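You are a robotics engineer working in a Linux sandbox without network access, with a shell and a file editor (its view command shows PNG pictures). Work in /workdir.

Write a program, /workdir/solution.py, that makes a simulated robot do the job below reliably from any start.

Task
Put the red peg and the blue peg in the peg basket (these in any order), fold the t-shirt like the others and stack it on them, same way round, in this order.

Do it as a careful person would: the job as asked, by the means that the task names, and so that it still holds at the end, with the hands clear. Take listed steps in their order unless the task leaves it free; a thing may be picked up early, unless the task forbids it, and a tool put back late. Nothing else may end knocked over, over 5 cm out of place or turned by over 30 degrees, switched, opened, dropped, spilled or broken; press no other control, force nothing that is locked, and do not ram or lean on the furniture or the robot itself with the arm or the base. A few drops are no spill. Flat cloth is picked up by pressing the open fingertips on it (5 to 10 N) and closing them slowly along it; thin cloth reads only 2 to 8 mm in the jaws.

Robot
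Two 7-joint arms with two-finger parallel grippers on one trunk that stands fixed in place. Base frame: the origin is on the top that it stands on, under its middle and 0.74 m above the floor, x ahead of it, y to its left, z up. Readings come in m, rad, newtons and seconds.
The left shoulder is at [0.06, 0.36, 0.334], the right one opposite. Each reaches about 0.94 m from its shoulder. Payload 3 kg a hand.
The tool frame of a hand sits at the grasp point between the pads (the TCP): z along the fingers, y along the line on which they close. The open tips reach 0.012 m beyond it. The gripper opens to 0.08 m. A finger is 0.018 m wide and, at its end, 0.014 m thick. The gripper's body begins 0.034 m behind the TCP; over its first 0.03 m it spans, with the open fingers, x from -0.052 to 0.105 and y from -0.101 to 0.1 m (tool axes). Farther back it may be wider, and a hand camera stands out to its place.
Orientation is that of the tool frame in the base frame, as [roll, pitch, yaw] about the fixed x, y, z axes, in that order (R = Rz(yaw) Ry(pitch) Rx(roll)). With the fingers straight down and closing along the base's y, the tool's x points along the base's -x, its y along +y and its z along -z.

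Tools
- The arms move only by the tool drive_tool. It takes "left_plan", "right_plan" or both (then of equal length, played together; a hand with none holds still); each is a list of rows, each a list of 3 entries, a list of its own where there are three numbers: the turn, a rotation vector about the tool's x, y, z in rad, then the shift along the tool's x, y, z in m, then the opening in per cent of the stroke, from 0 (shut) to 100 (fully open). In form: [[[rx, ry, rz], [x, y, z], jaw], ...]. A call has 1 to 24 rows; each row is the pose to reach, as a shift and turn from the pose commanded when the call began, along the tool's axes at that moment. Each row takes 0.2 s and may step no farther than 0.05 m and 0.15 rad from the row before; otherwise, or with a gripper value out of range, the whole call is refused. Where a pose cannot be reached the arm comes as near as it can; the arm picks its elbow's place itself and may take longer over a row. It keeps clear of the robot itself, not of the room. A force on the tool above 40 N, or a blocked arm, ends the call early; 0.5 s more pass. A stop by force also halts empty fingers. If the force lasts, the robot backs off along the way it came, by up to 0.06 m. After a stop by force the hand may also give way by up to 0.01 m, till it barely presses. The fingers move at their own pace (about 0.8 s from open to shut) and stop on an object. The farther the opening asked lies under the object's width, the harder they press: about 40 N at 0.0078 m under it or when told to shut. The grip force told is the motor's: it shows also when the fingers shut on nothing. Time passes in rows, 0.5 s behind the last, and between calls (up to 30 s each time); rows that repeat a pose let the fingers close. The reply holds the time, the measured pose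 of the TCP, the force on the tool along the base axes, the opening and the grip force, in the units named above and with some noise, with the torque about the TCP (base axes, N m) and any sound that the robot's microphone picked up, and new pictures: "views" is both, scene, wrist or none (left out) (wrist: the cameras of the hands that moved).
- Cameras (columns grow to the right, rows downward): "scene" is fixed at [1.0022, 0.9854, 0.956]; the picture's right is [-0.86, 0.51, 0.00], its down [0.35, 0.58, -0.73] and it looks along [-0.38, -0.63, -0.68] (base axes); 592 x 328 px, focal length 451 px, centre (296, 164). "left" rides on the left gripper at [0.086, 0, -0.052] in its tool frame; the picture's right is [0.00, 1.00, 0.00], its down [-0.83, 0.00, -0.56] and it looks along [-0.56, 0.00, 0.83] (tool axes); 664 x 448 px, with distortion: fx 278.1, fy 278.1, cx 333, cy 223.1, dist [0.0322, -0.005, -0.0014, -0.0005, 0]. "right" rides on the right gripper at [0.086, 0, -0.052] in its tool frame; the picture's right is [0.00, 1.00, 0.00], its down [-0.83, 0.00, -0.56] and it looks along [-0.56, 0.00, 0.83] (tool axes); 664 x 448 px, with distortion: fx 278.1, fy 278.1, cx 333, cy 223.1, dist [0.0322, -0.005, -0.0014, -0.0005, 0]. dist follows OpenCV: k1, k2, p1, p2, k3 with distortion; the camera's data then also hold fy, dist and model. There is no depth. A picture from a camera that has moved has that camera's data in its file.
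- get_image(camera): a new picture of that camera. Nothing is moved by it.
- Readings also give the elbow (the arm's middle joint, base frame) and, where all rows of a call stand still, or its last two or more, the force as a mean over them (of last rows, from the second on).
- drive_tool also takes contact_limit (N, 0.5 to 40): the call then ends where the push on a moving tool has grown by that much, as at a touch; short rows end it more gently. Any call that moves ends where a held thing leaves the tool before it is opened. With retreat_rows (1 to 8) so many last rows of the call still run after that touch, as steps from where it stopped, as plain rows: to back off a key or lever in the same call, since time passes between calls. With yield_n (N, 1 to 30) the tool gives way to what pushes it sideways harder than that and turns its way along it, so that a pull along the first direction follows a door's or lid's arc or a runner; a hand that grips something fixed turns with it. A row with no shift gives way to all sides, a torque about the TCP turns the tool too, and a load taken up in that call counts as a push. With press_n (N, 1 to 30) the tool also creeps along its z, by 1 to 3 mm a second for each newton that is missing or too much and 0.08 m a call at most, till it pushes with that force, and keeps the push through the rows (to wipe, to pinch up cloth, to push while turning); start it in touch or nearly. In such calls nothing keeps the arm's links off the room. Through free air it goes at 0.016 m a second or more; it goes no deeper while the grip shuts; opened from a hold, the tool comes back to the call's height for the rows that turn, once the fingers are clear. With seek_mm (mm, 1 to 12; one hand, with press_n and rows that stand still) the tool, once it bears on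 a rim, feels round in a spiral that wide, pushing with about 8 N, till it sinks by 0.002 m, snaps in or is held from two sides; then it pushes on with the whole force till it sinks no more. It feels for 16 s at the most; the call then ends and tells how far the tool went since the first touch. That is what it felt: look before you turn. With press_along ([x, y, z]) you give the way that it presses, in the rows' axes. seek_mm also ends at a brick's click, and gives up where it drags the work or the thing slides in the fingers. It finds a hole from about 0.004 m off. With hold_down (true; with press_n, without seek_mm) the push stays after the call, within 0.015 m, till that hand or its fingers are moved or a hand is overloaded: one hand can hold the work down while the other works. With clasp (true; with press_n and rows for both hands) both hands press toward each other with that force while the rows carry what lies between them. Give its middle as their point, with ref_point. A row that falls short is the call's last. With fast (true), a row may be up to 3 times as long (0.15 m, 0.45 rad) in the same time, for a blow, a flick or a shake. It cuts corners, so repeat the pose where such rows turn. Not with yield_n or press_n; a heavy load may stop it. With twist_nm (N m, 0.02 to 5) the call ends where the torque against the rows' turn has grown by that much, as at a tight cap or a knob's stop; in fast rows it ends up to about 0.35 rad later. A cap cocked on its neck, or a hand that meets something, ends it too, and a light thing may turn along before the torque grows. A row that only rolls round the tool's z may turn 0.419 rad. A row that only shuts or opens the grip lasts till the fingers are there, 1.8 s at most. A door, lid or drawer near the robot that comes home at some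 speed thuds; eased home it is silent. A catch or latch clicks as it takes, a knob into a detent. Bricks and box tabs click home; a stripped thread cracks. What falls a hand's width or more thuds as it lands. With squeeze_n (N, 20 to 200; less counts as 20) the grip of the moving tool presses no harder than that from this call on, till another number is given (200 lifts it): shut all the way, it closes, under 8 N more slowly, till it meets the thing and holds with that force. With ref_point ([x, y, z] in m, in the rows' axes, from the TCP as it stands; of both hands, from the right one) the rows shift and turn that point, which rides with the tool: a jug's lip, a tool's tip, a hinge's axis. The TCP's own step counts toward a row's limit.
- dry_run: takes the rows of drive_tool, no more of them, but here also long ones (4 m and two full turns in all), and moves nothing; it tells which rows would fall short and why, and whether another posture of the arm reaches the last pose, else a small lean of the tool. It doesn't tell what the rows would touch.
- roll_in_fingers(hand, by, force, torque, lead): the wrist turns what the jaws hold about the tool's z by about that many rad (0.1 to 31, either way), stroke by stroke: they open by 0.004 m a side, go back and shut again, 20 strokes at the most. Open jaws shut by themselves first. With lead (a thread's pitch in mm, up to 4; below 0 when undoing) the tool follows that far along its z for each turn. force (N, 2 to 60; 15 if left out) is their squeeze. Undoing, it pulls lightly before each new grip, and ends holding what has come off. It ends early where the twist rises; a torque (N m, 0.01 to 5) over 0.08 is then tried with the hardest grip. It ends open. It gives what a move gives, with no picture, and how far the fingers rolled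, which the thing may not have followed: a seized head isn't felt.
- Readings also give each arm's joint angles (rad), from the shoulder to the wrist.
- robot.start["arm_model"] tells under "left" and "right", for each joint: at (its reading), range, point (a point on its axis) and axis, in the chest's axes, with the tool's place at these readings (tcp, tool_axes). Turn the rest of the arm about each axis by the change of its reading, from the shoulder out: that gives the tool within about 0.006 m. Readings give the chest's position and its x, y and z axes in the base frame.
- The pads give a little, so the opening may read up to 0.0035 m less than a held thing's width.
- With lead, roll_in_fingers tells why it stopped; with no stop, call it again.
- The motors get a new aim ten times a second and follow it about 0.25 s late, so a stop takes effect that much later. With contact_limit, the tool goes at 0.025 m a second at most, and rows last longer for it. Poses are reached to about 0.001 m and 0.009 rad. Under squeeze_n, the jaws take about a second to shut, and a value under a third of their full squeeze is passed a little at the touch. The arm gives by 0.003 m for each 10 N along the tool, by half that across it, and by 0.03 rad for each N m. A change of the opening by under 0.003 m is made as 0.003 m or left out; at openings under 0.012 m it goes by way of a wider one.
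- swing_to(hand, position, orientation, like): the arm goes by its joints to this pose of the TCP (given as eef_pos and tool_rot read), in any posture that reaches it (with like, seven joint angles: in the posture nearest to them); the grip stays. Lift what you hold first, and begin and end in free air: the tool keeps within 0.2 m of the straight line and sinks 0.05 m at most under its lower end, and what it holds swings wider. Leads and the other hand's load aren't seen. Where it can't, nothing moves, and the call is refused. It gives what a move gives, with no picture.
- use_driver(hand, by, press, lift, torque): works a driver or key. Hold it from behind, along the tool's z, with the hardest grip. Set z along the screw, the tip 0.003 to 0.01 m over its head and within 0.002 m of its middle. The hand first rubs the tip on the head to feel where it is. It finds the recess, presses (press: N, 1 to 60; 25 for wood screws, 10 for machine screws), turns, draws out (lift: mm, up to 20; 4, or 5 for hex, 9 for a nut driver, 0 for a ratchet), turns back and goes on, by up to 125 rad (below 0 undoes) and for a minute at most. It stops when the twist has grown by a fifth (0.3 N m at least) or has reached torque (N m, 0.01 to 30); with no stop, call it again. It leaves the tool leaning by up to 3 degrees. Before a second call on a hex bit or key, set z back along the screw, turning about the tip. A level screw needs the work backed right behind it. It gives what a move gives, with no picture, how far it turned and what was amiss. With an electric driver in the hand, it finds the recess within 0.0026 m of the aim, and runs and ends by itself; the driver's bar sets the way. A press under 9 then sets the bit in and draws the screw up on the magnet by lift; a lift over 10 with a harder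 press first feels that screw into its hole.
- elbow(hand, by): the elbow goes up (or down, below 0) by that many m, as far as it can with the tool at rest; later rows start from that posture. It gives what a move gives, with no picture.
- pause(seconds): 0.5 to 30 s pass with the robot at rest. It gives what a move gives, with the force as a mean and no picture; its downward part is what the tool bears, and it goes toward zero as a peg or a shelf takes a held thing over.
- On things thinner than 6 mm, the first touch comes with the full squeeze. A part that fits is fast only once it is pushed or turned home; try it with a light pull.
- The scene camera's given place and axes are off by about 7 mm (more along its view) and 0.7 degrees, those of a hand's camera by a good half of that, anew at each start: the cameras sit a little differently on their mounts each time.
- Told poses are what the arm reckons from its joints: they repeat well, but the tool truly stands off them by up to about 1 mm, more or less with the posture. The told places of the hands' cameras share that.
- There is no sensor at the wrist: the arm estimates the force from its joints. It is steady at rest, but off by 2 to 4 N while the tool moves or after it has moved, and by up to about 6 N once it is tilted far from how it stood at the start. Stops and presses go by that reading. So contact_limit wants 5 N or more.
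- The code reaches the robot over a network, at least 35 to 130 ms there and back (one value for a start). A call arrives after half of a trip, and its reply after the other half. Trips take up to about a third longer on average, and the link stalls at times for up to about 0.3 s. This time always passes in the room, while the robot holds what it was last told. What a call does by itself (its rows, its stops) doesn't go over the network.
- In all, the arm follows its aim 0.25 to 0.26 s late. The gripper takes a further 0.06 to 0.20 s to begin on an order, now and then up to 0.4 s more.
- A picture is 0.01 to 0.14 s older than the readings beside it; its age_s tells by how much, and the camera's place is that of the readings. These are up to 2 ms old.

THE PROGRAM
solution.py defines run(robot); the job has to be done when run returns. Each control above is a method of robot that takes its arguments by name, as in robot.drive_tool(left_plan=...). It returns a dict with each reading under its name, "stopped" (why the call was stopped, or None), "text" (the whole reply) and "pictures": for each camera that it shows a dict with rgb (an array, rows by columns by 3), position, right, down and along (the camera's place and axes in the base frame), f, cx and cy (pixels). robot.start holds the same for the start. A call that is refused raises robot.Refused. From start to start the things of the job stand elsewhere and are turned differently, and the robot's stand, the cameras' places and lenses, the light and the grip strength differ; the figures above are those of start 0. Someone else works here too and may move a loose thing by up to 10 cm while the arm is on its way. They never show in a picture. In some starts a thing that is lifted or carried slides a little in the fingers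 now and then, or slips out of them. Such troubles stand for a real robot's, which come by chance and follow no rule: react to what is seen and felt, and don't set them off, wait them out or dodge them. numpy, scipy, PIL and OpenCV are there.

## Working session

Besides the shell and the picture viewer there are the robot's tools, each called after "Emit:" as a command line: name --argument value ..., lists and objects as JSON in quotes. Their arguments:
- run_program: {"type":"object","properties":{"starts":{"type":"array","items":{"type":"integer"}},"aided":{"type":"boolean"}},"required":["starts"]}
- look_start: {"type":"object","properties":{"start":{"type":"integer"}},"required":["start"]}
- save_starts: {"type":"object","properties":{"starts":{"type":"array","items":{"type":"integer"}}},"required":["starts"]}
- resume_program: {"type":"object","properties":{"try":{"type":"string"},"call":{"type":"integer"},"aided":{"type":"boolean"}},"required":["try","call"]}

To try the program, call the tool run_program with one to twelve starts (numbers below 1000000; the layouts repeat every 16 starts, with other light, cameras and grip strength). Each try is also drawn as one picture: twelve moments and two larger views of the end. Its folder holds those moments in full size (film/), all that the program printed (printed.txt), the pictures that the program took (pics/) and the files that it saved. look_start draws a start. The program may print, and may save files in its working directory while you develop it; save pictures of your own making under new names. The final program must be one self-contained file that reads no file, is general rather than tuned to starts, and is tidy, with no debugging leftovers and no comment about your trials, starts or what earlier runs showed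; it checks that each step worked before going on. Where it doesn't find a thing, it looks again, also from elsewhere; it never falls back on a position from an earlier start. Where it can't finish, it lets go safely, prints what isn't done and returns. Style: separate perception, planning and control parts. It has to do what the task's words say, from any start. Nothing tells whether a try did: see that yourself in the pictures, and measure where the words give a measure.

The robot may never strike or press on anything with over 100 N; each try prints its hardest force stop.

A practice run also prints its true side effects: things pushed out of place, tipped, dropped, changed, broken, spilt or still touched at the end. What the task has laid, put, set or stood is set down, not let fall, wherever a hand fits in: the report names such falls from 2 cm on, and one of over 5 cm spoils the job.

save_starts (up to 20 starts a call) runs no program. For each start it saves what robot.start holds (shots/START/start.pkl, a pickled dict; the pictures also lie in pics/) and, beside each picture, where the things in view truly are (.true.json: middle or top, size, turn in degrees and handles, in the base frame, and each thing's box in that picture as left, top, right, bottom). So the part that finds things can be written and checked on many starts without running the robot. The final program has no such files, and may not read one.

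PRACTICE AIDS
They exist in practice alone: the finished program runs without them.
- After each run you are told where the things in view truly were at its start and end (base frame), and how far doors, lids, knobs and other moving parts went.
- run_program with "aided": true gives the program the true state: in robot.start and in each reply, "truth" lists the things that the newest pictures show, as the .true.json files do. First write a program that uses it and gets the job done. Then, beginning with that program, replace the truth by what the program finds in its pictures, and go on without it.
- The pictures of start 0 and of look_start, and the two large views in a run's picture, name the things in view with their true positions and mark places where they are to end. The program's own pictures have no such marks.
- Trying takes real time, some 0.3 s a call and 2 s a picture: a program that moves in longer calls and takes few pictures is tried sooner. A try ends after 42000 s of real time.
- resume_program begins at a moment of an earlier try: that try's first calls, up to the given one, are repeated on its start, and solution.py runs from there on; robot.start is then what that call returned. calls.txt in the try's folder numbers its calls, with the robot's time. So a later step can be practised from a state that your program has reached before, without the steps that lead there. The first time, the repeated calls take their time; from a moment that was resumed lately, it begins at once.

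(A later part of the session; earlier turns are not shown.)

View /workdir/view/a.png

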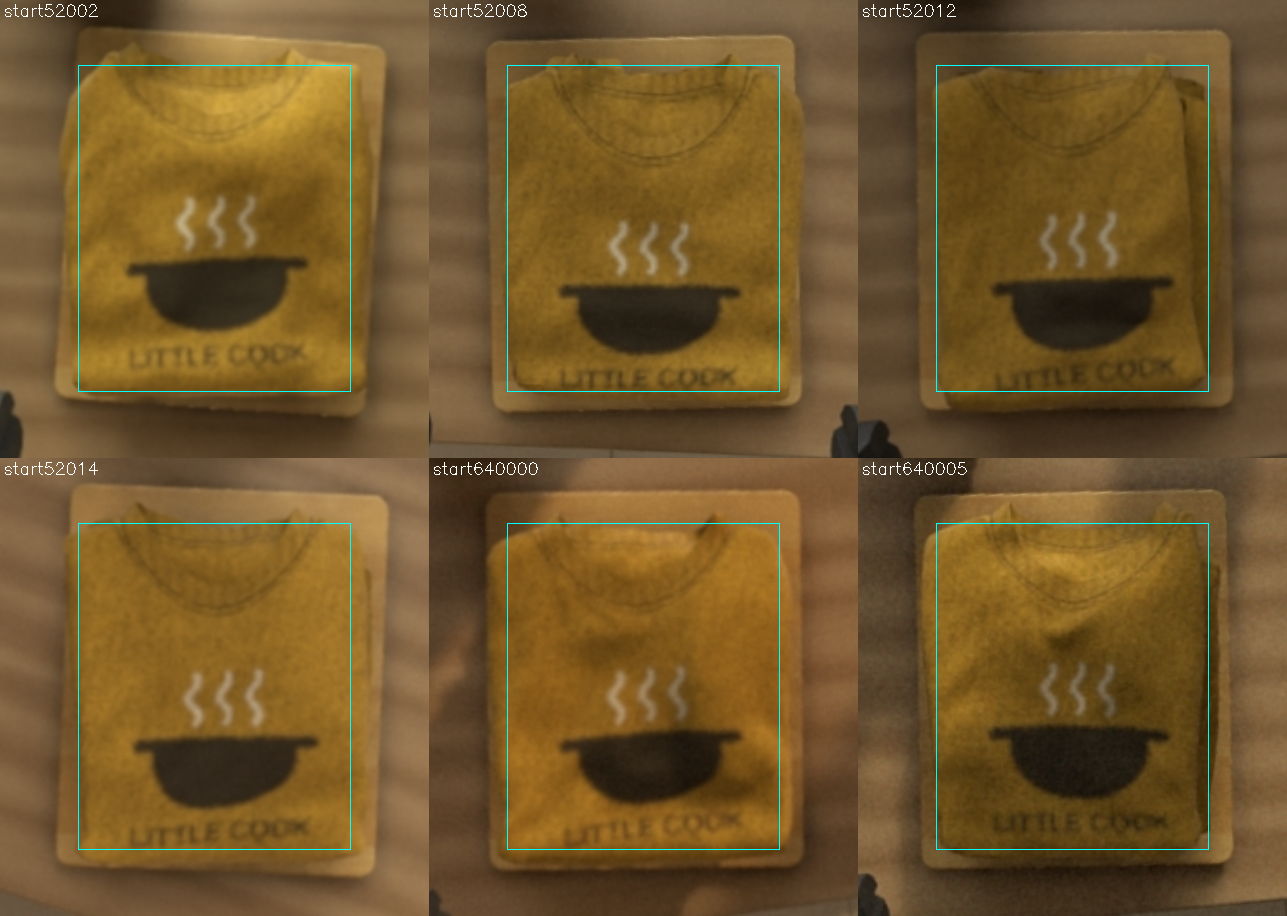

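View /workdir/view/b.png

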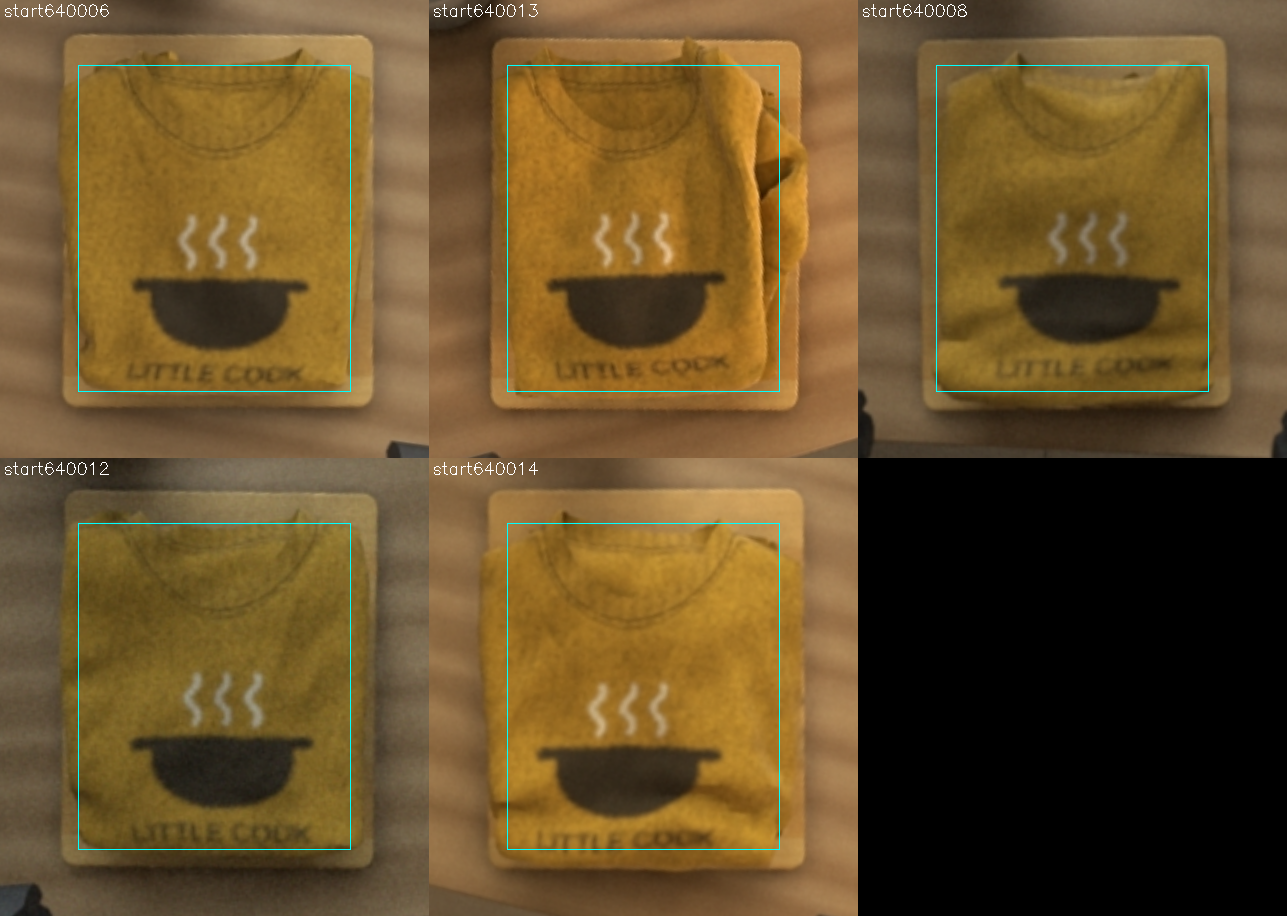

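```bash
cd /workdir; ls -t dev | head -60 | tr '\n' ' '; echo; cat dev/log.py; cat dev/final.sh; cat dev/ed.py; ls -t runs | head -80 | tr '\n' ' '; nproc; grep -l "fell short" runs/0[45]*/log.txt runs/06*/log.txt 2>/dev/null
```

```text
endpics.py final.sh seq.py fin.py log.py lib.py x1.py rooms_.py zs.py r5.py sf.py lk.py ed.py w2.py r7.py sm.sh r4b.py w1.py mc.py r4.py rooms.py r6.py fs.py lay.py km.py r3.py kin.py mock.py stk.py lg.sh r2.py ends.py pinches.py last.py strip.py var.py mk.sh r1.py e8.py tops.py e7.py ctl.py e6.py vis.py e5.py base.py reach.py e4.py e3.py pics.py e2.py e1.py 


# ---- dev logging
_call = Arms.call
_count = [0]
def _logged(self, control, **arguments):
    reply = _call(self, control, **arguments); _count[0] += 1
    with open('log.txt', 'a') as f:
        f.write(f"{_count[0]} {control} t={self.readings['time_s']:.1f} " + ' '.join(
            f"{h[0]}:{np.round(self.pose(h).point, 3).tolist()} y{self.pose(h).yaw:.2f} o{self.opening(h) * 1e3:.1f} F{np.round(self.readings[h + '_ft_force']).astype(int).tolist()} q{np.round(self.readings[h + '_joint angles'], 1).tolist()}" for h in HANDS).replace(', ', ',')
            + (' SCENE' if arguments.get('camera') == 'scene' else '') + (f" STOP {reply['stopped']}" if reply.get('stopped') else '')
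            + ''.join(' | ' + l[:200] for l in reply['text'].split('\n') if 'short' in l or 'sound' in l.lower() or 'heard' in l) + '\n')
    return reply
Arms.call = _logged
def log(*a):
    with open('log.txt', 'a') as f: f.write(f'# {_count[0]} ' + ' '.join(str(x) for x in a) + '\n')
def tee(arms, tag=''):
    if 'truth' not in arms.robot.start: return
    r = arms.robot.get_image(camera='scene')
    t = [t for t in r.get('truth', []) if 'shirt' in t['name'] and 'own_corners' in t]
    if not t: print(tag, 'unseen'); return
    t = t[0]
    l, rr = arms.pose('left').point, arms.pose('right').point
    mid = (l + rr) / 2; x = unit((l - rr)[:2]); y = perp(x)
    f = lambda p: (lambda q: [round(float(v), 3) for v in (q[:2] @ x, q[:2] @ y, q[2] + mid[2])])(BASE_TO_TABLE @ p - mid)
    print(tag, 'z', round(mid[2], 3), 'hem', f(t['own_corners'][0]), f(t['own_corners'][1]), 'neck', f(t['neck']))
    return bool(t['neck'][2] > 0.6 * mid[2])
cd /workdir
cat src/*.py | grep -v '#DEV' | python3 -c "import sys,re; print(re.sub(r'\n{4,}','\n\n\n',sys.stdin.read()).rstrip())" > solution.py
python3 -m py_compile solution.py
def sub(f,a,b):
    s=open(f).read(); assert s.count(a)==1,(f,a,s.count(a)); open(f,'w').write(s.replace(a,b))
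A,B,C,D,J=['/workdir/src/'+n+'.py' for n in ('a_geometry','b_perception','c_planning','d_control','e_job')]
063_start640002 063_start640000 063_start52014 063_start640006 063_start640008 063_start640005 063_start52002 063_start640014 063_start640012 063_start52012 063_start640013 063_start52008 062_start1600 062_start1605 062_start1613 062_start1606 062_start1601 062_start1611 062_start1615 062_start1609 062_start1604 062_start1603 062_start1610 062_start1607 061_start106 061_start108 061_start104 061_start98 060_start94 060_start97 060_start103 060_start107 059_start91 059_start93 059_start99 059_start95 058_start90 057_start90 056_start90 055_start90 054_start90 053_start90 052_start90 051_start90 050_start90 049_start90 048_start90 047_start90 047_start85 047_start82 047_start87 046_start10 045_start83 045_start78 045_start77 045_start80 044_start10 043_start58 042_start58 040_start10 041_start10 037_start58 039_start58 036_start58 038_start58 034_start10 035_start58 033_start58 032_start67 032_start62 032_start74 032_start63 030_start10 031_start10 029_start58 029_start54 026_start10 027_start10 029_start48 029_start52 2
runs/045_start83/log.txt
```

```bash
cd /workdir; cat dev/r5.py dev/r7.py dev/r4.py dev/kin.py dev/km.py dev/rooms.py dev/lay.py | cut -c1-230; grep -B8 -A3 "fell short" runs/045_start83/log.txt | cut -c1-260; for r in 061_start98 047_start82 059_start99 060_start103; do echo $r; grep -A16 "^# [0-9]* lay " runs/$r/log.txt | tail -17 | cut -c1-250; done
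```

```text
def run(robot):
    key, arms, room = resumed(robot)
    try:
        shirt = find_shirt(remounted(robot.start['pictures']['left'], arms.mount), room.pile, room.basket)
        if shirt.area > 0.12: Folding(arms, room).do(shirt, find_hem(shirt))
        print(Stacking(arms, room).do(0.02))
    except SystemError: return
    except Setback as s:
        arms.robot.get_image(camera='scene'); recover(arms, room, s)
def qs(arms): return '/'.join(','.join(f"{arms.readings[h + '_joint angles'][k]:.2f}" for k in (0, 1, 2)) for h in HANDS[:1]) + ('SHORT' if 'short' in arms.readings['text'] else '')
def run(robot):
    arms = Arms(robot); arms.go_home()
    for k, (u, v, deg) in enumerate(((.112,-.274,82),(.033,-.258,65),(.126,-.254,72),(.112,-.274,82),(.033,-.258,65),(-.002,-.243,88),(.105,-.274,104))):
        pile = Frame(vec(u, v), np.radians(deg)); span = 0.154 - grip_shift(pile) * 2 / 3; along = direction(FACE_UP + np.pi / 2)
        grips = pair_at(vec(0.52, -0.395), FACE_UP, span, 0.022, ASIDE, 0.13 * along)
        notes = []
        try:
            arms.move({h: [grips[h].at_height(0.14), grips[h]] for h in HANDS}); notes.append(qs(arms))
            legs = way_to_pile(pile, grips, along)
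            arms.move(paths_through([pair_at(vec(0.52, -0.395) + 0.01 * along, FACE_UP, span, 0.06, (0.35, 0.0))])); notes.append(qs(arms))
            if k in (3, 4):
                for _ in range(2):
                    q = np.array(arms.readings['left_joint angles']); like = q + np.array([0.3, 0, -0.3, 0, 0.3, 0, -0.2])
                    arms.call('swing_to', hand='left', position=list(arms.readings['left_eef_pos']), orientation=list(arms.readings['left_tool_rot']), like=like.tolist()); notes.append('S' + qs(arms))
            else:
                for _ in range(2):
                    arms.call('elbow', hand='left', by=0.2); notes.append('E' + qs(arms))
            for leg in [legs[0][1:]] + legs[1:]:
                arms.move(paths_through(leg), step=0.027); notes.append(qs(arms))
            arms.move({h: [arms.pose(h).shifted(-0.015 * pile.along, 0.05)] for h in HANDS})
        except Setback as s: notes.append('FAIL ' + str(s)[:170])
        print(u, v, deg, ' '.join(notes).replace(', ', ','))
        arms.go_home()
def gaps(arms):
    out = []
    for h in HANDS:
        p = arms.pose(h); pts = [SHOULDER[h][:2], (BASE_TO_TABLE @ arms.readings[h + '_elbow'])[:2], (p.point - 0.21 * p.axes()[:, 2])[:2]]
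        arm = min(norm(a + (b - a) * t) for a, b in zip(pts, pts[1:]) for t in np.linspace(0, 1, 20))
        out.append((round(arm, 2), round(np.linalg.norm((p.point + HAND_BODY @ p.axes().T)[:, :2], axis=1).min(), 3)))
    return out
def qs(arms): return '/'.join(','.join(f"{arms.readings[h + '_joint angles'][k]:.1f}" for k in (1, 2)) for h in HANDS) + ('SHORT' if 'short' in arms.readings['text'] else '')
def run(robot):
    arms = Arms(robot); arms.go_home()
    for u, v, deg in ((.131,-.261,81),(-.002,-.243,88),(.038,-.259,63),(.018,-.255,104),(.105,-.274,104),(.061,-.272,90),(.068,-.245,65),(.104,-.245,97),(.12,-.269,67),(.093,-.249,84),(.126,-.254,72)):
        pile = Frame(vec(u, v), np.radians(deg)); span = 0.156 - grip_shift(pile) * 2 / 3; along = direction(FACE_UP + np.pi / 2)
        grips = pair_at(vec(0.507, -0.382), FACE_UP, span, 0.024, ASIDE, 0.13 * along)
        worst = [9, 9, 9, 9]; notes = []
        try:
            arms.move({h: [grips[h].at_height(0.14), grips[h]] for h in HANDS}); notes.append(qs(arms))
            for leg in way_to_pile(pile, grips, along):
                arms.move(paths_through(leg), step=0.027); notes.append(qs(arms))
                worst = np.minimum(worst, np.ravel(gaps(arms)))
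            arms.move({h: [arms.pose(h).shifted(-0.015 * pile.along, 0.05)] for h in HANDS})
        except Setback as s: notes.append('FAIL ' + str(s)[:70])
        print(u, v, deg, 'mast', np.array(worst).tolist(), ' '.join(notes).replace(', ', ','))
        arms.go_home()
import pickle, numpy as np
from scipy.spatial.transform import Rotation as Ro
START=pickle.load(open('/workdir/shots/10/start.pkl','rb'))
def rot(ax,t):
    K=np.array([[0,-ax[2],ax[1]],[ax[2],0,-ax[0]],[-ax[1],ax[0],0]]); return np.eye(3)+np.sin(t)*K+(1-np.cos(t))*K@K
class Arm:
    def __init__(s,h):
        m=START['arm_model'][h]; s.at=np.array(m['at']); s.rng=np.array(m['range']); s.P=np.array(m['point'])+[0,0,0.3341]
        s.A=np.array(m['axis']); s.A/=np.linalg.norm(s.A,axis=1)[:,None]; s.tcp=np.array(m['tcp'])+[0,0,0.3341]
        s.R0=Ro.from_matrix(np.array(m['tool_axes']).T).as_matrix(); s.q=s.at.copy()
    def fk(s,q):
        R=np.eye(3); t=np.zeros(3); P=[];A=[]
        for i in range(7):
            P.append(R@s.P[i]+t); A.append(R@s.A[i]); r=rot(s.A[i],q[i]-s.at[i]); t=R@(s.P[i]-r@s.P[i])+t; R=R@r
        p=R@s.tcp+t; P=np.array(P);A=np.array(A)
        return p,R@s.R0,np.vstack([np.cross(A,p-P).T,A.T]),P
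    def ik(s,q,p,R,par,its=30):
        q=q.copy(); q0=q.copy(); W=np.array(par.get('w',[1]*7),float)
        for k in range(its):
            pp,RR,J,_=s.fk(q); e=np.r_[p-pp,Ro.from_matrix(R@RR.T).as_rotvec()]
            if np.abs(e).max()<1e-4 and k>=par.get('min',0): break
            Jw=J/W; Jp=Jw.T@np.linalg.inv(J@Jw.T+par.get('d',1e-4)*np.eye(6)); dq=Jp@e
            if par.get('k'):
                dq+=(np.eye(7)-Jp@J)@(par['k']*(par['ref'](s,q0)-q))
            dq*=min(1,0.2/np.abs(dq).max()); q=np.clip(q+dq,s.rng[:,0],s.rng[:,1])
        return q
class Robot:
    class Refused(Exception): pass
    def __init__(s,par={}):
        s.arm={h:Arm(h) for h in ('left','right')}; s.par=par; s.st={k:v for k,v in START.items() if k!='pictures'}; s.start=dict(START); s.trace=[]
    def sync(s):
        for h,a in s.arm.items():
            p,R,_,P=a.fk(a.q); s.st[h+'_eef_pos']=p.tolist(); s.st[h+'_tool_rot']=Ro.from_matrix(R).as_euler('xyz').tolist(); s.st[h+'_joint angles']=a.q.tolist(); s.st[h+'_elbow']=P[3].tolist()
        return dict(s.st,stopped=None,text='')
    def drive_tool(s,left_plan=None,right_plan=None,**k):
        for h,plan in (('left',left_plan),('right',right_plan)):
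            if plan is None: continue
            a=s.arm[h]; p0,R0,_,_=a.fk(a.q)
            for r,p,j in plan:
                goal=p0+R0@p; a.q=a.ik(a.q,goal,R0@Ro.from_rotvec(r).as_matrix(),s.par); f=a.fk(a.q); s.trace.append((h,a.q.copy(),np.linalg.norm(f[0]-goal),f[3]))
            s.st[h+'_opening']=max(j*0.0008,0.003)
        return s.sync()
    def swing_to(s,hand,position,orientation,like):
        a=s.arm[hand]; a.q=a.ik(np.array(like),np.array(position),Ro.from_euler('xyz',orientation).as_matrix(),{},100); return s.sync()
    def elbow(s,**k): return s.sync()
    def pause(s,**k): return s.sync()
# kinematic mock with canned pictures
import sys,re,os,glob,traceback; sys.path.insert(0,'/workdir/dev'); from kin import *; import kin
from vis import load
os.makedirs('/tmp/mock',exist_ok=True); os.chdir('/tmp/mock'); open('log.txt','w').close()
exec(open('/workdir/solution.py').read())
def pic(run,n):
    calls=[int(l.split()[0]) for l in open(f'/workdir/runs/{run}/log.txt') if 'get_image' in l]
    n=[x for x in sorted(int(os.path.basename(f)[:3]) for f in glob.glob(f'/workdir/runs/{run}/pics/*.png')) if x][calls.index(n)]
    p=load(sorted(glob.glob(f'/workdir/runs/{run}/pics/{n:03d}_left.png'))[0]); return {k:(np.array(v) if isinstance(v,list) else v) for k,v in p.items()}
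def lefts(run): return [int(os.path.basename(x)[:3]) for x in sorted(glob.glob(f'/workdir/runs/{run}/pics/*left.png'))]
class R(kin.Robot):
    seq=[]
    def get_image(s,camera):
        if camera!='left': return s.sync()
        return dict(s.sync(),pictures={'left':s.seq.pop(0) if len(s.seq)>1 else s.seq[0]})
def fresh(*pics):
    r=R({}); r.seq=list(pics)
    for h in HANDS:
        a=r.arm[h]; pose=HOMES[h][0]; a.q=a.ik(np.array(HOMES[h][1]),BASE_TO_TABLE.T@pose.point,BASE_TO_TABLE.T@pose.axes(),{},100)
    r.start.update(r.sync()); r.start['pictures']={'left':pics[0]}; open('log.txt','w').close(); return r
def report(r):
    for h in HANDS:
        Q=np.array([t[1] for t in r.trace if t[0]==h]); E=[t[2] for t in r.trace if t[0]==h]
        print(h,'min',Q.min(0).round(2),'max',Q.max(0).round(2),'err %.3f'%max(E))
    r.trace.clear()
def notes(): os.system('grep "^#" log.txt | cut -c1-200')
# writes dev/rooms_.py: known rooms for resumes, keyed by the times of the pictures
import glob,re,os
out=[]
for d in sorted(glob.glob('/workdir/runs/0*')):
    if not os.path.exists(d+'/log.txt') or int(os.path.basename(d)[:3])<29: continue
    L=open(d+'/log.txt').read(); m=re.search(r'mount (\[.*?\])',L); r=re.search(r'(Room\(.*\))',L)
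    if m and r: out.append((os.path.basename(d),m.group(1),r.group(1).replace('array','np.array'),[float(x) for x in re.findall(r'get_image t=([\d.]+)',L)]))
open('/workdir/dev/rooms_.py','w').write('ROOMS = [\n'+''.join(f'({n!r},{m},{r},{t}),\n' for n,m,r,t in out)+''']
def resumed(robot):
    arms = Arms(robot); pic = robot.start['pictures']['left']; pile = find_pile(pic); basket = find_basket(pic); t = robot.start['time_s']
    n, m, room, _ = min(ROOMS, key=lambda r: (norm(basket - r[2].basket) if basket is not None else 0) + (norm(pile.origin - r[2].pile.origin) if pile else 0) + 0.01 * min([1] + [abs(t - x) for x in r[3]]))
    arms.mount = np.array(m); log('resumed', n, t); log('mount', m); log(room)
    return n, arms, room
''')
exec(open('/workdir/dev/lib.py').read())
# lay.py RUN... : right-wrist and scene pictures of the lay, then the stack from above and from the side
rows=[]
for r in sys.argv[1:]:
    d=glob.glob('/workdir/runs/%s*'%r)[0]; fs=[f for f in sorted(glob.glob(d+'/pics/*.png')) if not os.path.basename(f).startswith('000')]
    R=[cv2.resize(np.array(Image.open(f).convert('RGB'))[60:448,170:500],None,fx=0.62,fy=0.62) for f in fs if 'right' in f][-5:]
    S=[cv2.resize(np.array(Image.open(f).convert('RGB'))[10:160,190:330],None,fx=1.6,fy=1.6) for f in fs if 'scene' in f][-4:]
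    L=[load(f) for f in fs if 'left' in f][-2:]; e=BASE_TO_TABLE@L[0]['position']
    c=Canvas(L[0],box=(e[0]-0.2,e[0]+0.14,e[1]-0.17,e[1]+0.19),res=0.0015,z=0.06); c.text(r)
    rows+=R+[c.im]+S+[cv2.resize(L[1]['rgb'][60:400,150:520],None,fx=0.62,fy=0.62),np.zeros((9,9,3),np.uint8)]
sheet(rows,6,'/workdir/view/a.png')
# 260 lay [0.135 0.4  ] 0.228 [0.14, 0.28, 0.56, 0.72, 0.78, 0.78, 0.72]
261 drive_tool t=543.4 l:[0.448,-0.25,0.328] y-2.72 o5.9 F[1,2,-2] q[-1.7,0.4,2.1,2.3,0.0,1.0,-1.5] r:[0.312,-0.31,0.327] y0.41 o3.5 F[2,3,-2] q[0.3,-0.1,0.4,2.2,0.0,1.1,-0.5]
262 drive_tool t=547.5 l:[0.185,-0.165,0.329] y-3.57 o5.5 F[1,0,0] q[-1.3,0.5,2.3,2.4,0.1,1.2,-1.7] r:[0.042,-0.115,0.331] y-0.43 o3.3 F[0,3,-2] q[0.7,-1.0,0.5,2.9,0.9,1.3,0.3]
263 drive_tool t=549.3 l:[0.182,-0.17,0.271] y-3.57 o5.5 F[1,1,0] q[-1.1,0.2,2.0,2.4,0.3,1.3,-2.0] r:[0.043,-0.113,0.27] y-0.43 o3.3 F[0,2,-1] q[0.7,-0.8,0.5,2.9,1.0,1.2,0.2]
264 drive_tool t=551.7 l:[0.141,-0.249,0.19] y-3.57 o5.5 F[-1,1,0] q[-1.4,-0.5,2.1,2.1,1.2,1.7,-2.7] r:[-0.001,-0.202,0.191] y-0.43 o3.3 F[3,3,-3] q[0.5,-0.4,0.3,2.9,0.7,1.3,-0.1]
265 drive_tool t=553.5 l:[0.104,-0.327,0.132] y-3.57 o5.5 F[-1,1,-3] q[-1.6,-0.9,2.3,1.7,1.2,1.8,-2.5] r:[-0.041,-0.28,0.122] y-0.43 o3.3 F[3,5,-2] q[0.3,-0.1,0.2,3.0,0.5,1.2,-0.3] | left hand out of reach, approached as far as the arm can: row 6 (row 6: the a
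266 drive_tool t=554.3 l:[0.102,-0.329,0.129] y-3.57 o5.5 F[-2,1,0] q[-1.6,-0.9,2.3,1.7,1.2,1.8,-2.5] r:[-0.041,-0.279,0.122] y-0.43 o3.3 F[4,5,-2] q[0.3,-0.1,0.2,3.0,0.5,1.2,-0.3] | left hand out of reach, approached as far as the arm can: row 1 (row 1: the a
267 drive_tool t=555.1 l:[0.102,-0.329,0.129] y-3.57 o5.5 F[-2,1,0] q[-1.6,-0.9,2.3,1.7,1.2,1.8,-2.5] r:[-0.041,-0.279,0.122] y-0.43 o3.3 F[4,5,-2] q[0.3,-0.1,0.2,3.0,0.5,1.2,-0.3] | left hand out of reach, approached as far as the arm can: row 1 (row 1: the a
# 267 setback a hand fell short of its goal
268 drive_tool t=556.3 l:[0.103,-0.329,0.129] y-3.57 o5.5 F[-1,2,0] q[-1.6,-0.9,2.3,1.7,1.2,1.8,-2.5] r:[-0.041,-0.279,0.121] y-0.43 o40.3 F[0,5,-3] q[0.3,-0.1,0.2,3.0,0.5,1.2,-0.3]
269 drive_tool t=557.1 l:[0.103,-0.329,0.129] y-3.57 o5.5 F[-1,1,0] q[-1.6,-0.9,2.3,1.7,1.2,1.8,-2.5] r:[-0.041,-0.279,0.121] y-0.43 o40.3 F[0,5,-3] q[0.3,-0.1,0.2,3.0,0.5,1.2,-0.3] | right hand out of reach, approached as far as the arm can: row 1 (row 1: the
270 drive_tool t=557.9 l:[0.103,-0.329,0.129] y-3.57 o5.5 F[-1,1,0] q[-1.6,-0.9,2.3,1.7,1.2,1.8,-2.5] r:[-0.041,-0.279,0.121] y-0.43 o40.3 F[0,5,-3] q[0.3,-0.1,0.2,3.0,0.5,1.2,-0.3] | right hand out of reach, approached as far as the arm can: row 1 (row 1: the
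061_start98
# 293 lay [0.125 0.5  ] 0.228 [0.14, 0.26, 0.38, 0.42, 0.4, 0.34, 0.22]
294 drive_tool t=620.8 l:[0.542,-0.224,0.047] y-2.87 o40.1 F[1,-1,0] q[-0.9,0.8,1.0,2.3,-0.8,0.5,-1.5] r:[0.388,-0.271,0.046] y0.27 o39.8 F[2,0,2] q[0.6,0.8,0.4,1.6,-0.5,1.2,0.1]
295 drive_tool t=622.1 l:[0.543,-0.228,0.029] y-2.86 o40.1 F[1,0,1] q[-0.8,0.9,0.9,2.3,-0.8,0.4,-1.4] r:[0.388,-0.271,0.029] y0.28 o39.8 F[2,0,0] q[0.6,0.9,0.3,1.6,-0.5,1.2,0.1]
296 drive_tool t=623.0 l:[0.542,-0.227,0.025] y-2.86 o40.1 F[1,-2,2] q[-0.8,0.9,0.9,2.3,-0.8,0.4,-1.4] r:[0.388,-0.27,0.025] y0.27 o39.8 F[1,0,1] q[0.6,0.9,0.3,1.6,-0.5,1.2,0.1]
297 drive_tool t=623.8 l:[0.542,-0.227,0.02] y-2.87 o40.1 F[1,-2,3] q[-0.8,0.9,0.9,2.3,-0.8,0.4,-1.4] r:[0.388,-0.271,0.021] y0.27 o39.8 F[2,-1,2] q[0.6,0.9,0.3,1.6,-0.5,1.2,0.1]
298 drive_tool t=624.6 l:[0.542,-0.226,0.018] y-2.86 o40.1 F[1,-3,7] q[-0.8,0.9,0.9,2.3,-0.8,0.4,-1.4] r:[0.389,-0.27,0.019] y0.28 o40.1 F[1,-1,7] q[0.6,0.9,0.3,1.6,-0.5,1.2,0.1]
299 drive_tool t=625.9 l:[0.543,-0.227,0.02] y-2.86 o6.7 F[0,-2,9] q[-0.8,0.9,0.9,2.3,-0.8,0.4,-1.4] r:[0.39,-0.271,0.021] y0.28 o5.5 F[4,-2,11] q[0.6,0.9,0.3,1.6,-0.5,1.2,0.1]
300 drive_tool t=627.1 l:[0.55,-0.256,0.067] y-2.86 o6.2 F[2,-2,0] q[-0.9,0.9,1.0,2.1,-0.6,0.7,-1.5] r:[0.395,-0.3,0.066] y0.28 o5.3 F[1,-1,-1] q[0.4,0.7,0.4,1.9,-0.4,0.8,-0.0]
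301 elbow t=629.1 l:[0.551,-0.256,0.067] y-2.87 o6.2 F[1,-1,1] q[-0.1,0.5,0.3,2.2,0.4,0.7,-2.2] r:[0.395,-0.3,0.066] y0.28 o5.3 F[1,0,-1] q[0.4,0.7,0.4,1.9,-0.4,0.8,-0.0]
302 drive_tool t=632.5 l:[0.466,-0.268,0.33] y-2.86 o6.2 F[1,-2,0] q[-0.0,-0.1,0.3,2.2,0.5,1.2,-2.0] r:[0.312,-0.313,0.329] y0.28 o5.3 F[2,-1,1] q[0.2,-0.0,0.6,2.1,-0.0,1.2,-0.3]
303 drive_tool t=636.2 l:[0.17,-0.117,0.329] y-3.14 o6.0 F[3,-2,2] q[0.3,-0.5,0.5,2.5,0.6,1.5,-1.8] r:[0.01,-0.124,0.329] y0.17 o5.0 F[3,0,0] q[0.6,-1.0,0.4,2.9,0.9,1.5,-0.3]
304 drive_tool t=637.6 l:[0.17,-0.127,0.269] y-3.14 o6.0 F[2,-3,1] q[0.3,-0.2,0.5,2.5,0.7,1.5,-1.8] r:[0.009,-0.124,0.27] y0.32 o5.0 F[1,1,-1] q[0.7,-0.8,0.4,2.9,0.9,1.4,-0.5]
305 drive_tool t=642.1 l:[0.169,-0.329,0.091] y-3.14 o6.0 F[1,-1,2] q[0.3,0.8,0.7,1.8,-0.1,1.2,-1.3] r:[0.009,-0.335,0.087] y0.04 o5.0 F[2,1,0] q[0.2,-0.1,0.2,3.0,0.5,0.8,-0.9] | left hand out of reach, approached as far as the arm can: row 15 (row 1
306 drive_tool t=643.7 l:[0.169,-0.35,0.074] y-3.14 o6.2 F[0,-1,4] q[0.2,0.9,0.8,1.7,-0.3,1.2,-1.2] r:[0.009,-0.35,0.074] y0.00 o6.2 F[-1,3,8] q[0.2,-0.0,0.2,3.0,0.6,0.7,-0.9]
307 drive_tool t=645.6 l:[0.169,-0.35,0.073] y-3.14 o22.1 F[2,-2,0] q[0.2,0.9,0.8,1.7,-0.3,1.2,-1.2] r:[0.009,-0.35,0.075] y0.00 o21.6 F[1,0,0] q[0.2,-0.0,0.2,3.0,0.6,0.7,-0.9]
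308 drive_tool t=646.7 l:[0.17,-0.365,0.123] y-3.14 o22.1 F[1,-2,0] q[0.2,0.9,0.9,1.6,-0.3,1.3,-1.2] r:[0.009,-0.364,0.124] y-0.00 o21.6 F[0,-1,-1] q[0.2,-0.2,0.1,3.0,0.5,0.9,-0.9]
309 drive_tool t=649.1 l:[0.169,-0.365,0.2] y-3.14 o22.1 F[1,-2,0] q[0.2,0.8,0.9,1.6,-0.2,1.5,-1.2] r:[0.029,-0.661,0.299] y-0.79 o79.9 F[2,0,0] q[-0.3,-0.3,0.1,2.5,0.0,1.0,-0.2]
047_start82
059_start99
# 302 lay [0.135 0.5  ] 0.225 [0.14, 0.4, 0.64, 0.76, 0.78, 0.78, 0.72]
303 drive_tool t=704.1 l:[0.555,-0.231,0.046] y-2.94 o40.0 F[0,1,1] q[-1.0,0.9,1.0,2.3,-0.9,0.6,-1.5] r:[0.411,-0.259,0.048] y0.21 o40.0 F[2,-1,-1] q[0.6,0.9,0.4,1.5,-0.5,1.3,0.2]
304 drive_tool t=705.4 l:[0.554,-0.228,0.03] y-2.92 o40.0 F[0,0,0] q[-0.9,1.0,1.0,2.3,-0.9,0.5,-1.5] r:[0.411,-0.26,0.03] y0.21 o40.0 F[1,1,0] q[0.6,0.9,0.3,1.5,-0.5,1.2,0.2]
305 drive_tool t=706.2 l:[0.554,-0.229,0.024] y-2.94 o40.0 F[-1,2,2] q[-0.9,1.0,0.9,2.2,-0.9,0.5,-1.5] r:[0.41,-0.26,0.024] y0.22 o40.0 F[-1,0,1] q[0.6,0.9,0.3,1.5,-0.5,1.2,0.2]
306 drive_tool t=707.1 l:[0.553,-0.229,0.021] y-2.94 o40.0 F[-2,0,0] q[-0.9,1.0,0.9,2.2,-0.9,0.5,-1.5] r:[0.412,-0.259,0.022] y0.21 o40.0 F[1,-1,-1] q[0.6,0.9,0.3,1.5,-0.5,1.2,0.2]
307 drive_tool t=708.0 l:[0.554,-0.228,0.018] y-2.93 o40.3 F[-1,0,6] q[-0.9,1.0,0.9,2.2,-0.9,0.5,-1.5] r:[0.411,-0.259,0.019] y0.21 o40.0 F[1,0,6] q[0.6,0.9,0.3,1.5,-0.5,1.2,0.2]
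308 drive_tool t=709.3 l:[0.554,-0.228,0.018] y-2.93 o7.3 F[-2,2,5] q[-0.9,1.0,0.9,2.2,-0.9,0.5,-1.5] r:[0.413,-0.261,0.021] y0.22 o7.6 F[1,-1,7] q[0.6,0.9,0.3,1.5,-0.5,1.2,0.2]
309 drive_tool t=711.3 l:[0.56,-0.259,0.069] y-2.93 o7.0 F[-1,0,0] q[-0.9,1.0,1.1,2.1,-0.7,0.8,-1.6] r:[0.416,-0.288,0.065] y0.21 o6.4 F[0,0,-1] q[0.4,0.7,0.4,1.8,-0.4,0.8,0.1]
310 elbow t=713.3 l:[0.559,-0.259,0.069] y-2.93 o6.7 F[-1,1,0] q[-0.2,0.5,0.4,2.1,0.3,0.7,-2.2] r:[0.416,-0.288,0.065] y0.21 o6.4 F[0,0,-1] q[0.4,0.7,0.4,1.8,-0.4,0.8,0.1]
311 elbow t=714.2 l:[0.56,-0.259,0.069] y-2.93 o6.7 F[-2,1,0] q[-0.2,0.5,0.4,2.1,0.3,0.7,-2.2] r:[0.416,-0.288,0.065] y0.21 o6.4 F[0,0,-1] q[0.4,0.7,0.4,1.8,-0.4,0.8,0.1]
312 elbow t=715.2 l:[0.56,-0.259,0.069] y-2.93 o6.7 F[-2,1,0] q[-0.2,0.5,0.4,2.1,0.3,0.7,-2.2] r:[0.416,-0.288,0.065] y0.21 o6.4 F[0,0,-1] q[0.4,0.7,0.4,1.8,-0.4,0.8,0.1]
313 drive_tool t=718.7 l:[0.461,-0.274,0.33] y-2.93 o6.7 F[-2,0,1] q[-0.2,-0.1,0.5,2.1,0.4,1.2,-2.0] r:[0.319,-0.307,0.33] y0.21 o6.4 F[0,0,-2] q[0.2,0.0,0.6,2.0,-0.0,1.2,-0.2]
314 drive_tool t=722.3 l:[0.189,-0.165,0.329] y-3.61 o6.7 F[0,0,0] q[0.1,-0.4,0.7,2.4,0.6,1.4,-2.3] r:[0.052,-0.114,0.33] y-0.29 o6.2 F[0,0,-2] q[0.6,-1.1,0.5,2.9,1.0,1.2,0.1]
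315 drive_tool t=724.0 l:[0.188,-0.169,0.27] y-3.61 o6.4 F[0,-1,1] q[0.1,-0.1,0.7,2.3,0.6,1.5,-2.3] r:[0.051,-0.114,0.27] y0.04 o5.9 F[1,0,0] q[0.7,-0.7,0.4,2.9,1.0,1.2,-0.4]
316 drive_tool t=728.4 l:[0.067,-0.391,0.072] y-3.60 o6.4 F[0,0,0] q[0.7,1.2,0.5,1.0,0.2,1.7,-1.8] r:[-0.063,-0.326,0.075] y-0.45 o6.2 F[0,3,7] q[0.2,0.1,0.0,3.0,0.5,1.0,-0.6]
317 drive_tool t=734.9 l:[0.067,-0.39,0.072] y-3.60 o22.4 F[1,0,1] q[0.7,1.2,0.5,1.0,0.2,1.7,-1.8] r:[-0.064,-0.326,0.075] y-0.45 o22.1 F[0,-1,-1] q[0.2,0.1,0.0,3.0,0.5,1.0,-0.6]
318 drive_tool t=736.3 l:[0.06,-0.404,0.122] y-3.61 o22.4 F[2,1,1] q[0.7,1.2,0.5,0.8,0.2,1.8,-1.8] r:[-0.069,-0.339,0.124] y-0.46 o22.1 F[0,-1,-1] q[0.2,-0.2,-0.0,3.0,0.3,1.2,-0.5]
060_start103
# 211 lay [0.135 0.6  ] 0.228 [0.18, 0.4, 0.6, 0.7, 0.72, 0.68, 0.6]
212 drive_tool t=437.6 l:[0.559,-0.229,0.047] y-2.98 o40.0 F[-1,1,0] q[-1.1,1.3,1.2,2.2,-1.2,0.9,-1.4] r:[0.409,-0.255,0.048] y0.16 o39.8 F[1,-1,2] q[0.6,0.9,0.4,1.5,-0.4,1.3,0.2]
213 drive_tool t=438.8 l:[0.559,-0.229,0.03] y-2.98 o40.0 F[-1,1,1] q[-1.1,1.3,1.2,2.2,-1.3,0.9,-1.4] r:[0.408,-0.254,0.029] y0.16 o39.8 F[1,0,2] q[0.6,0.9,0.4,1.5,-0.4,1.3,0.2]
214 drive_tool t=439.5 l:[0.56,-0.229,0.024] y-2.98 o40.0 F[-1,1,1] q[-1.1,1.3,1.1,2.2,-1.2,0.9,-1.4] r:[0.408,-0.254,0.025] y0.16 o39.8 F[1,1,3] q[0.6,0.9,0.3,1.5,-0.5,1.2,0.2]
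215 drive_tool t=440.3 l:[0.559,-0.23,0.02] y-2.98 o40.0 F[-1,1,2] q[-1.1,1.3,1.1,2.2,-1.3,0.8,-1.4] r:[0.408,-0.254,0.021] y0.16 o39.8 F[1,0,6] q[0.6,0.9,0.3,1.5,-0.5,1.2,0.2]
216 drive_tool t=441.0 l:[0.56,-0.229,0.018] y-2.98 o40.3 F[-2,1,5] q[-1.1,1.3,1.1,2.2,-1.3,0.8,-1.4] r:[0.408,-0.254,0.019] y0.16 o39.8 F[0,0,12] q[0.6,0.9,0.3,1.5,-0.5,1.2,0.2]
217 drive_tool t=442.2 l:[0.56,-0.229,0.019] y-2.98 o5.2 F[-1,1,6] q[-1.1,1.3,1.1,2.2,-1.3,0.8,-1.4] r:[0.41,-0.255,0.021] y0.16 o6.0 F[3,0,13] q[0.6,0.9,0.3,1.5,-0.5,1.2,0.2]
218 drive_tool t=444.1 l:[0.564,-0.258,0.067] y-2.98 o5.2 F[0,0,-1] q[-1.0,1.3,1.3,2.0,-1.0,1.1,-1.4] r:[0.41,-0.283,0.064] y0.16 o6.0 F[-1,-1,0] q[0.4,0.7,0.4,1.8,-0.4,0.8,0.1]
219 elbow t=446.4 l:[0.564,-0.257,0.067] y-2.98 o5.2 F[0,1,-2] q[-0.1,0.5,0.3,2.1,0.3,0.7,-2.3] r:[0.41,-0.282,0.063] y0.16 o6.0 F[0,0,0] q[0.4,0.7,0.4,1.8,-0.4,0.8,0.1]
220 drive_tool t=450.5 l:[0.467,-0.279,0.33] y-2.98 o5.2 F[1,1,-1] q[-0.1,-0.0,0.4,2.1,0.4,1.2,-2.0] r:[0.315,-0.305,0.331] y0.16 o6.0 F[1,-2,-1] q[0.2,0.0,0.6,2.0,-0.0,1.2,-0.2]
221 drive_tool t=454.0 l:[0.206,-0.15,0.33] y-3.55 o4.9 F[1,0,0] q[0.3,-0.5,0.6,2.4,0.5,1.4,-2.2] r:[0.057,-0.107,0.329] y-0.18 o5.7 F[3,-1,-2] q[0.7,-1.0,0.4,2.9,1.1,1.2,-0.1]
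222 drive_tool t=455.5 l:[0.204,-0.154,0.27] y-3.55 o4.9 F[1,1,-2] q[0.2,-0.2,0.5,2.4,0.6,1.5,-2.2] r:[0.058,-0.106,0.27] y0.09 o5.5 F[3,-2,0] q[0.7,-0.7,0.4,2.9,1.1,1.2,-0.5]
223 drive_tool t=461.2 l:[0.098,-0.385,0.073] y-3.55 o4.9 F[3,1,-1] q[0.7,1.2,0.4,1.0,0.1,1.7,-1.7] r:[-0.041,-0.324,0.074] y-0.39 o5.7 F[1,5,8] q[2.0,-0.2,-1.8,3.0,0.3,0.9,-0.5]
224 drive_tool t=462.8 l:[0.098,-0.385,0.073] y-3.55 o21.8 F[3,1,-2] q[0.7,1.2,0.4,1.0,0.1,1.7,-1.7] r:[-0.041,-0.324,0.073] y-0.39 o21.6 F[3,-1,-1] q[2.0,-0.2,-1.8,3.0,0.3,0.9,-0.5]
225 drive_tool t=465.1 l:[0.092,-0.399,0.123] y-3.55 o21.8 F[3,1,-2] q[0.5,1.5,1.2,0.9,-0.5,1.9,-1.4] r:[-0.047,-0.338,0.123] y-0.40 o21.6 F[4,0,-1] q[2.2,0.4,-2.0,2.9,0.7,1.3,-0.8]
226 drive_tool t=468.4 l:[0.093,-0.399,0.2] y-3.55 o21.8 F[3,0,-2] q[0.5,1.4,1.3,0.9,-0.5,2.0,-1.4] r:[0.03,-0.661,0.299] y-0.78 o80.1 F[-1,0,-2] q[2.1,0.4,-2.4,2.5,0.3,1.0,-0.5]
227 swing_to t=471.0 l:[0.46,-0.312,0.459] y-1.57 o21.8 F[2,-1,0] q[0.4,0.4,0.2,1.1,-0.2,2.2,-0.2] r:[0.031,-0.66,0.299] y-0.78 o80.1 F[-1,0,-2] q[2.1,0.4,-2.4,2.5,0.3,1.0,-0.5]
```

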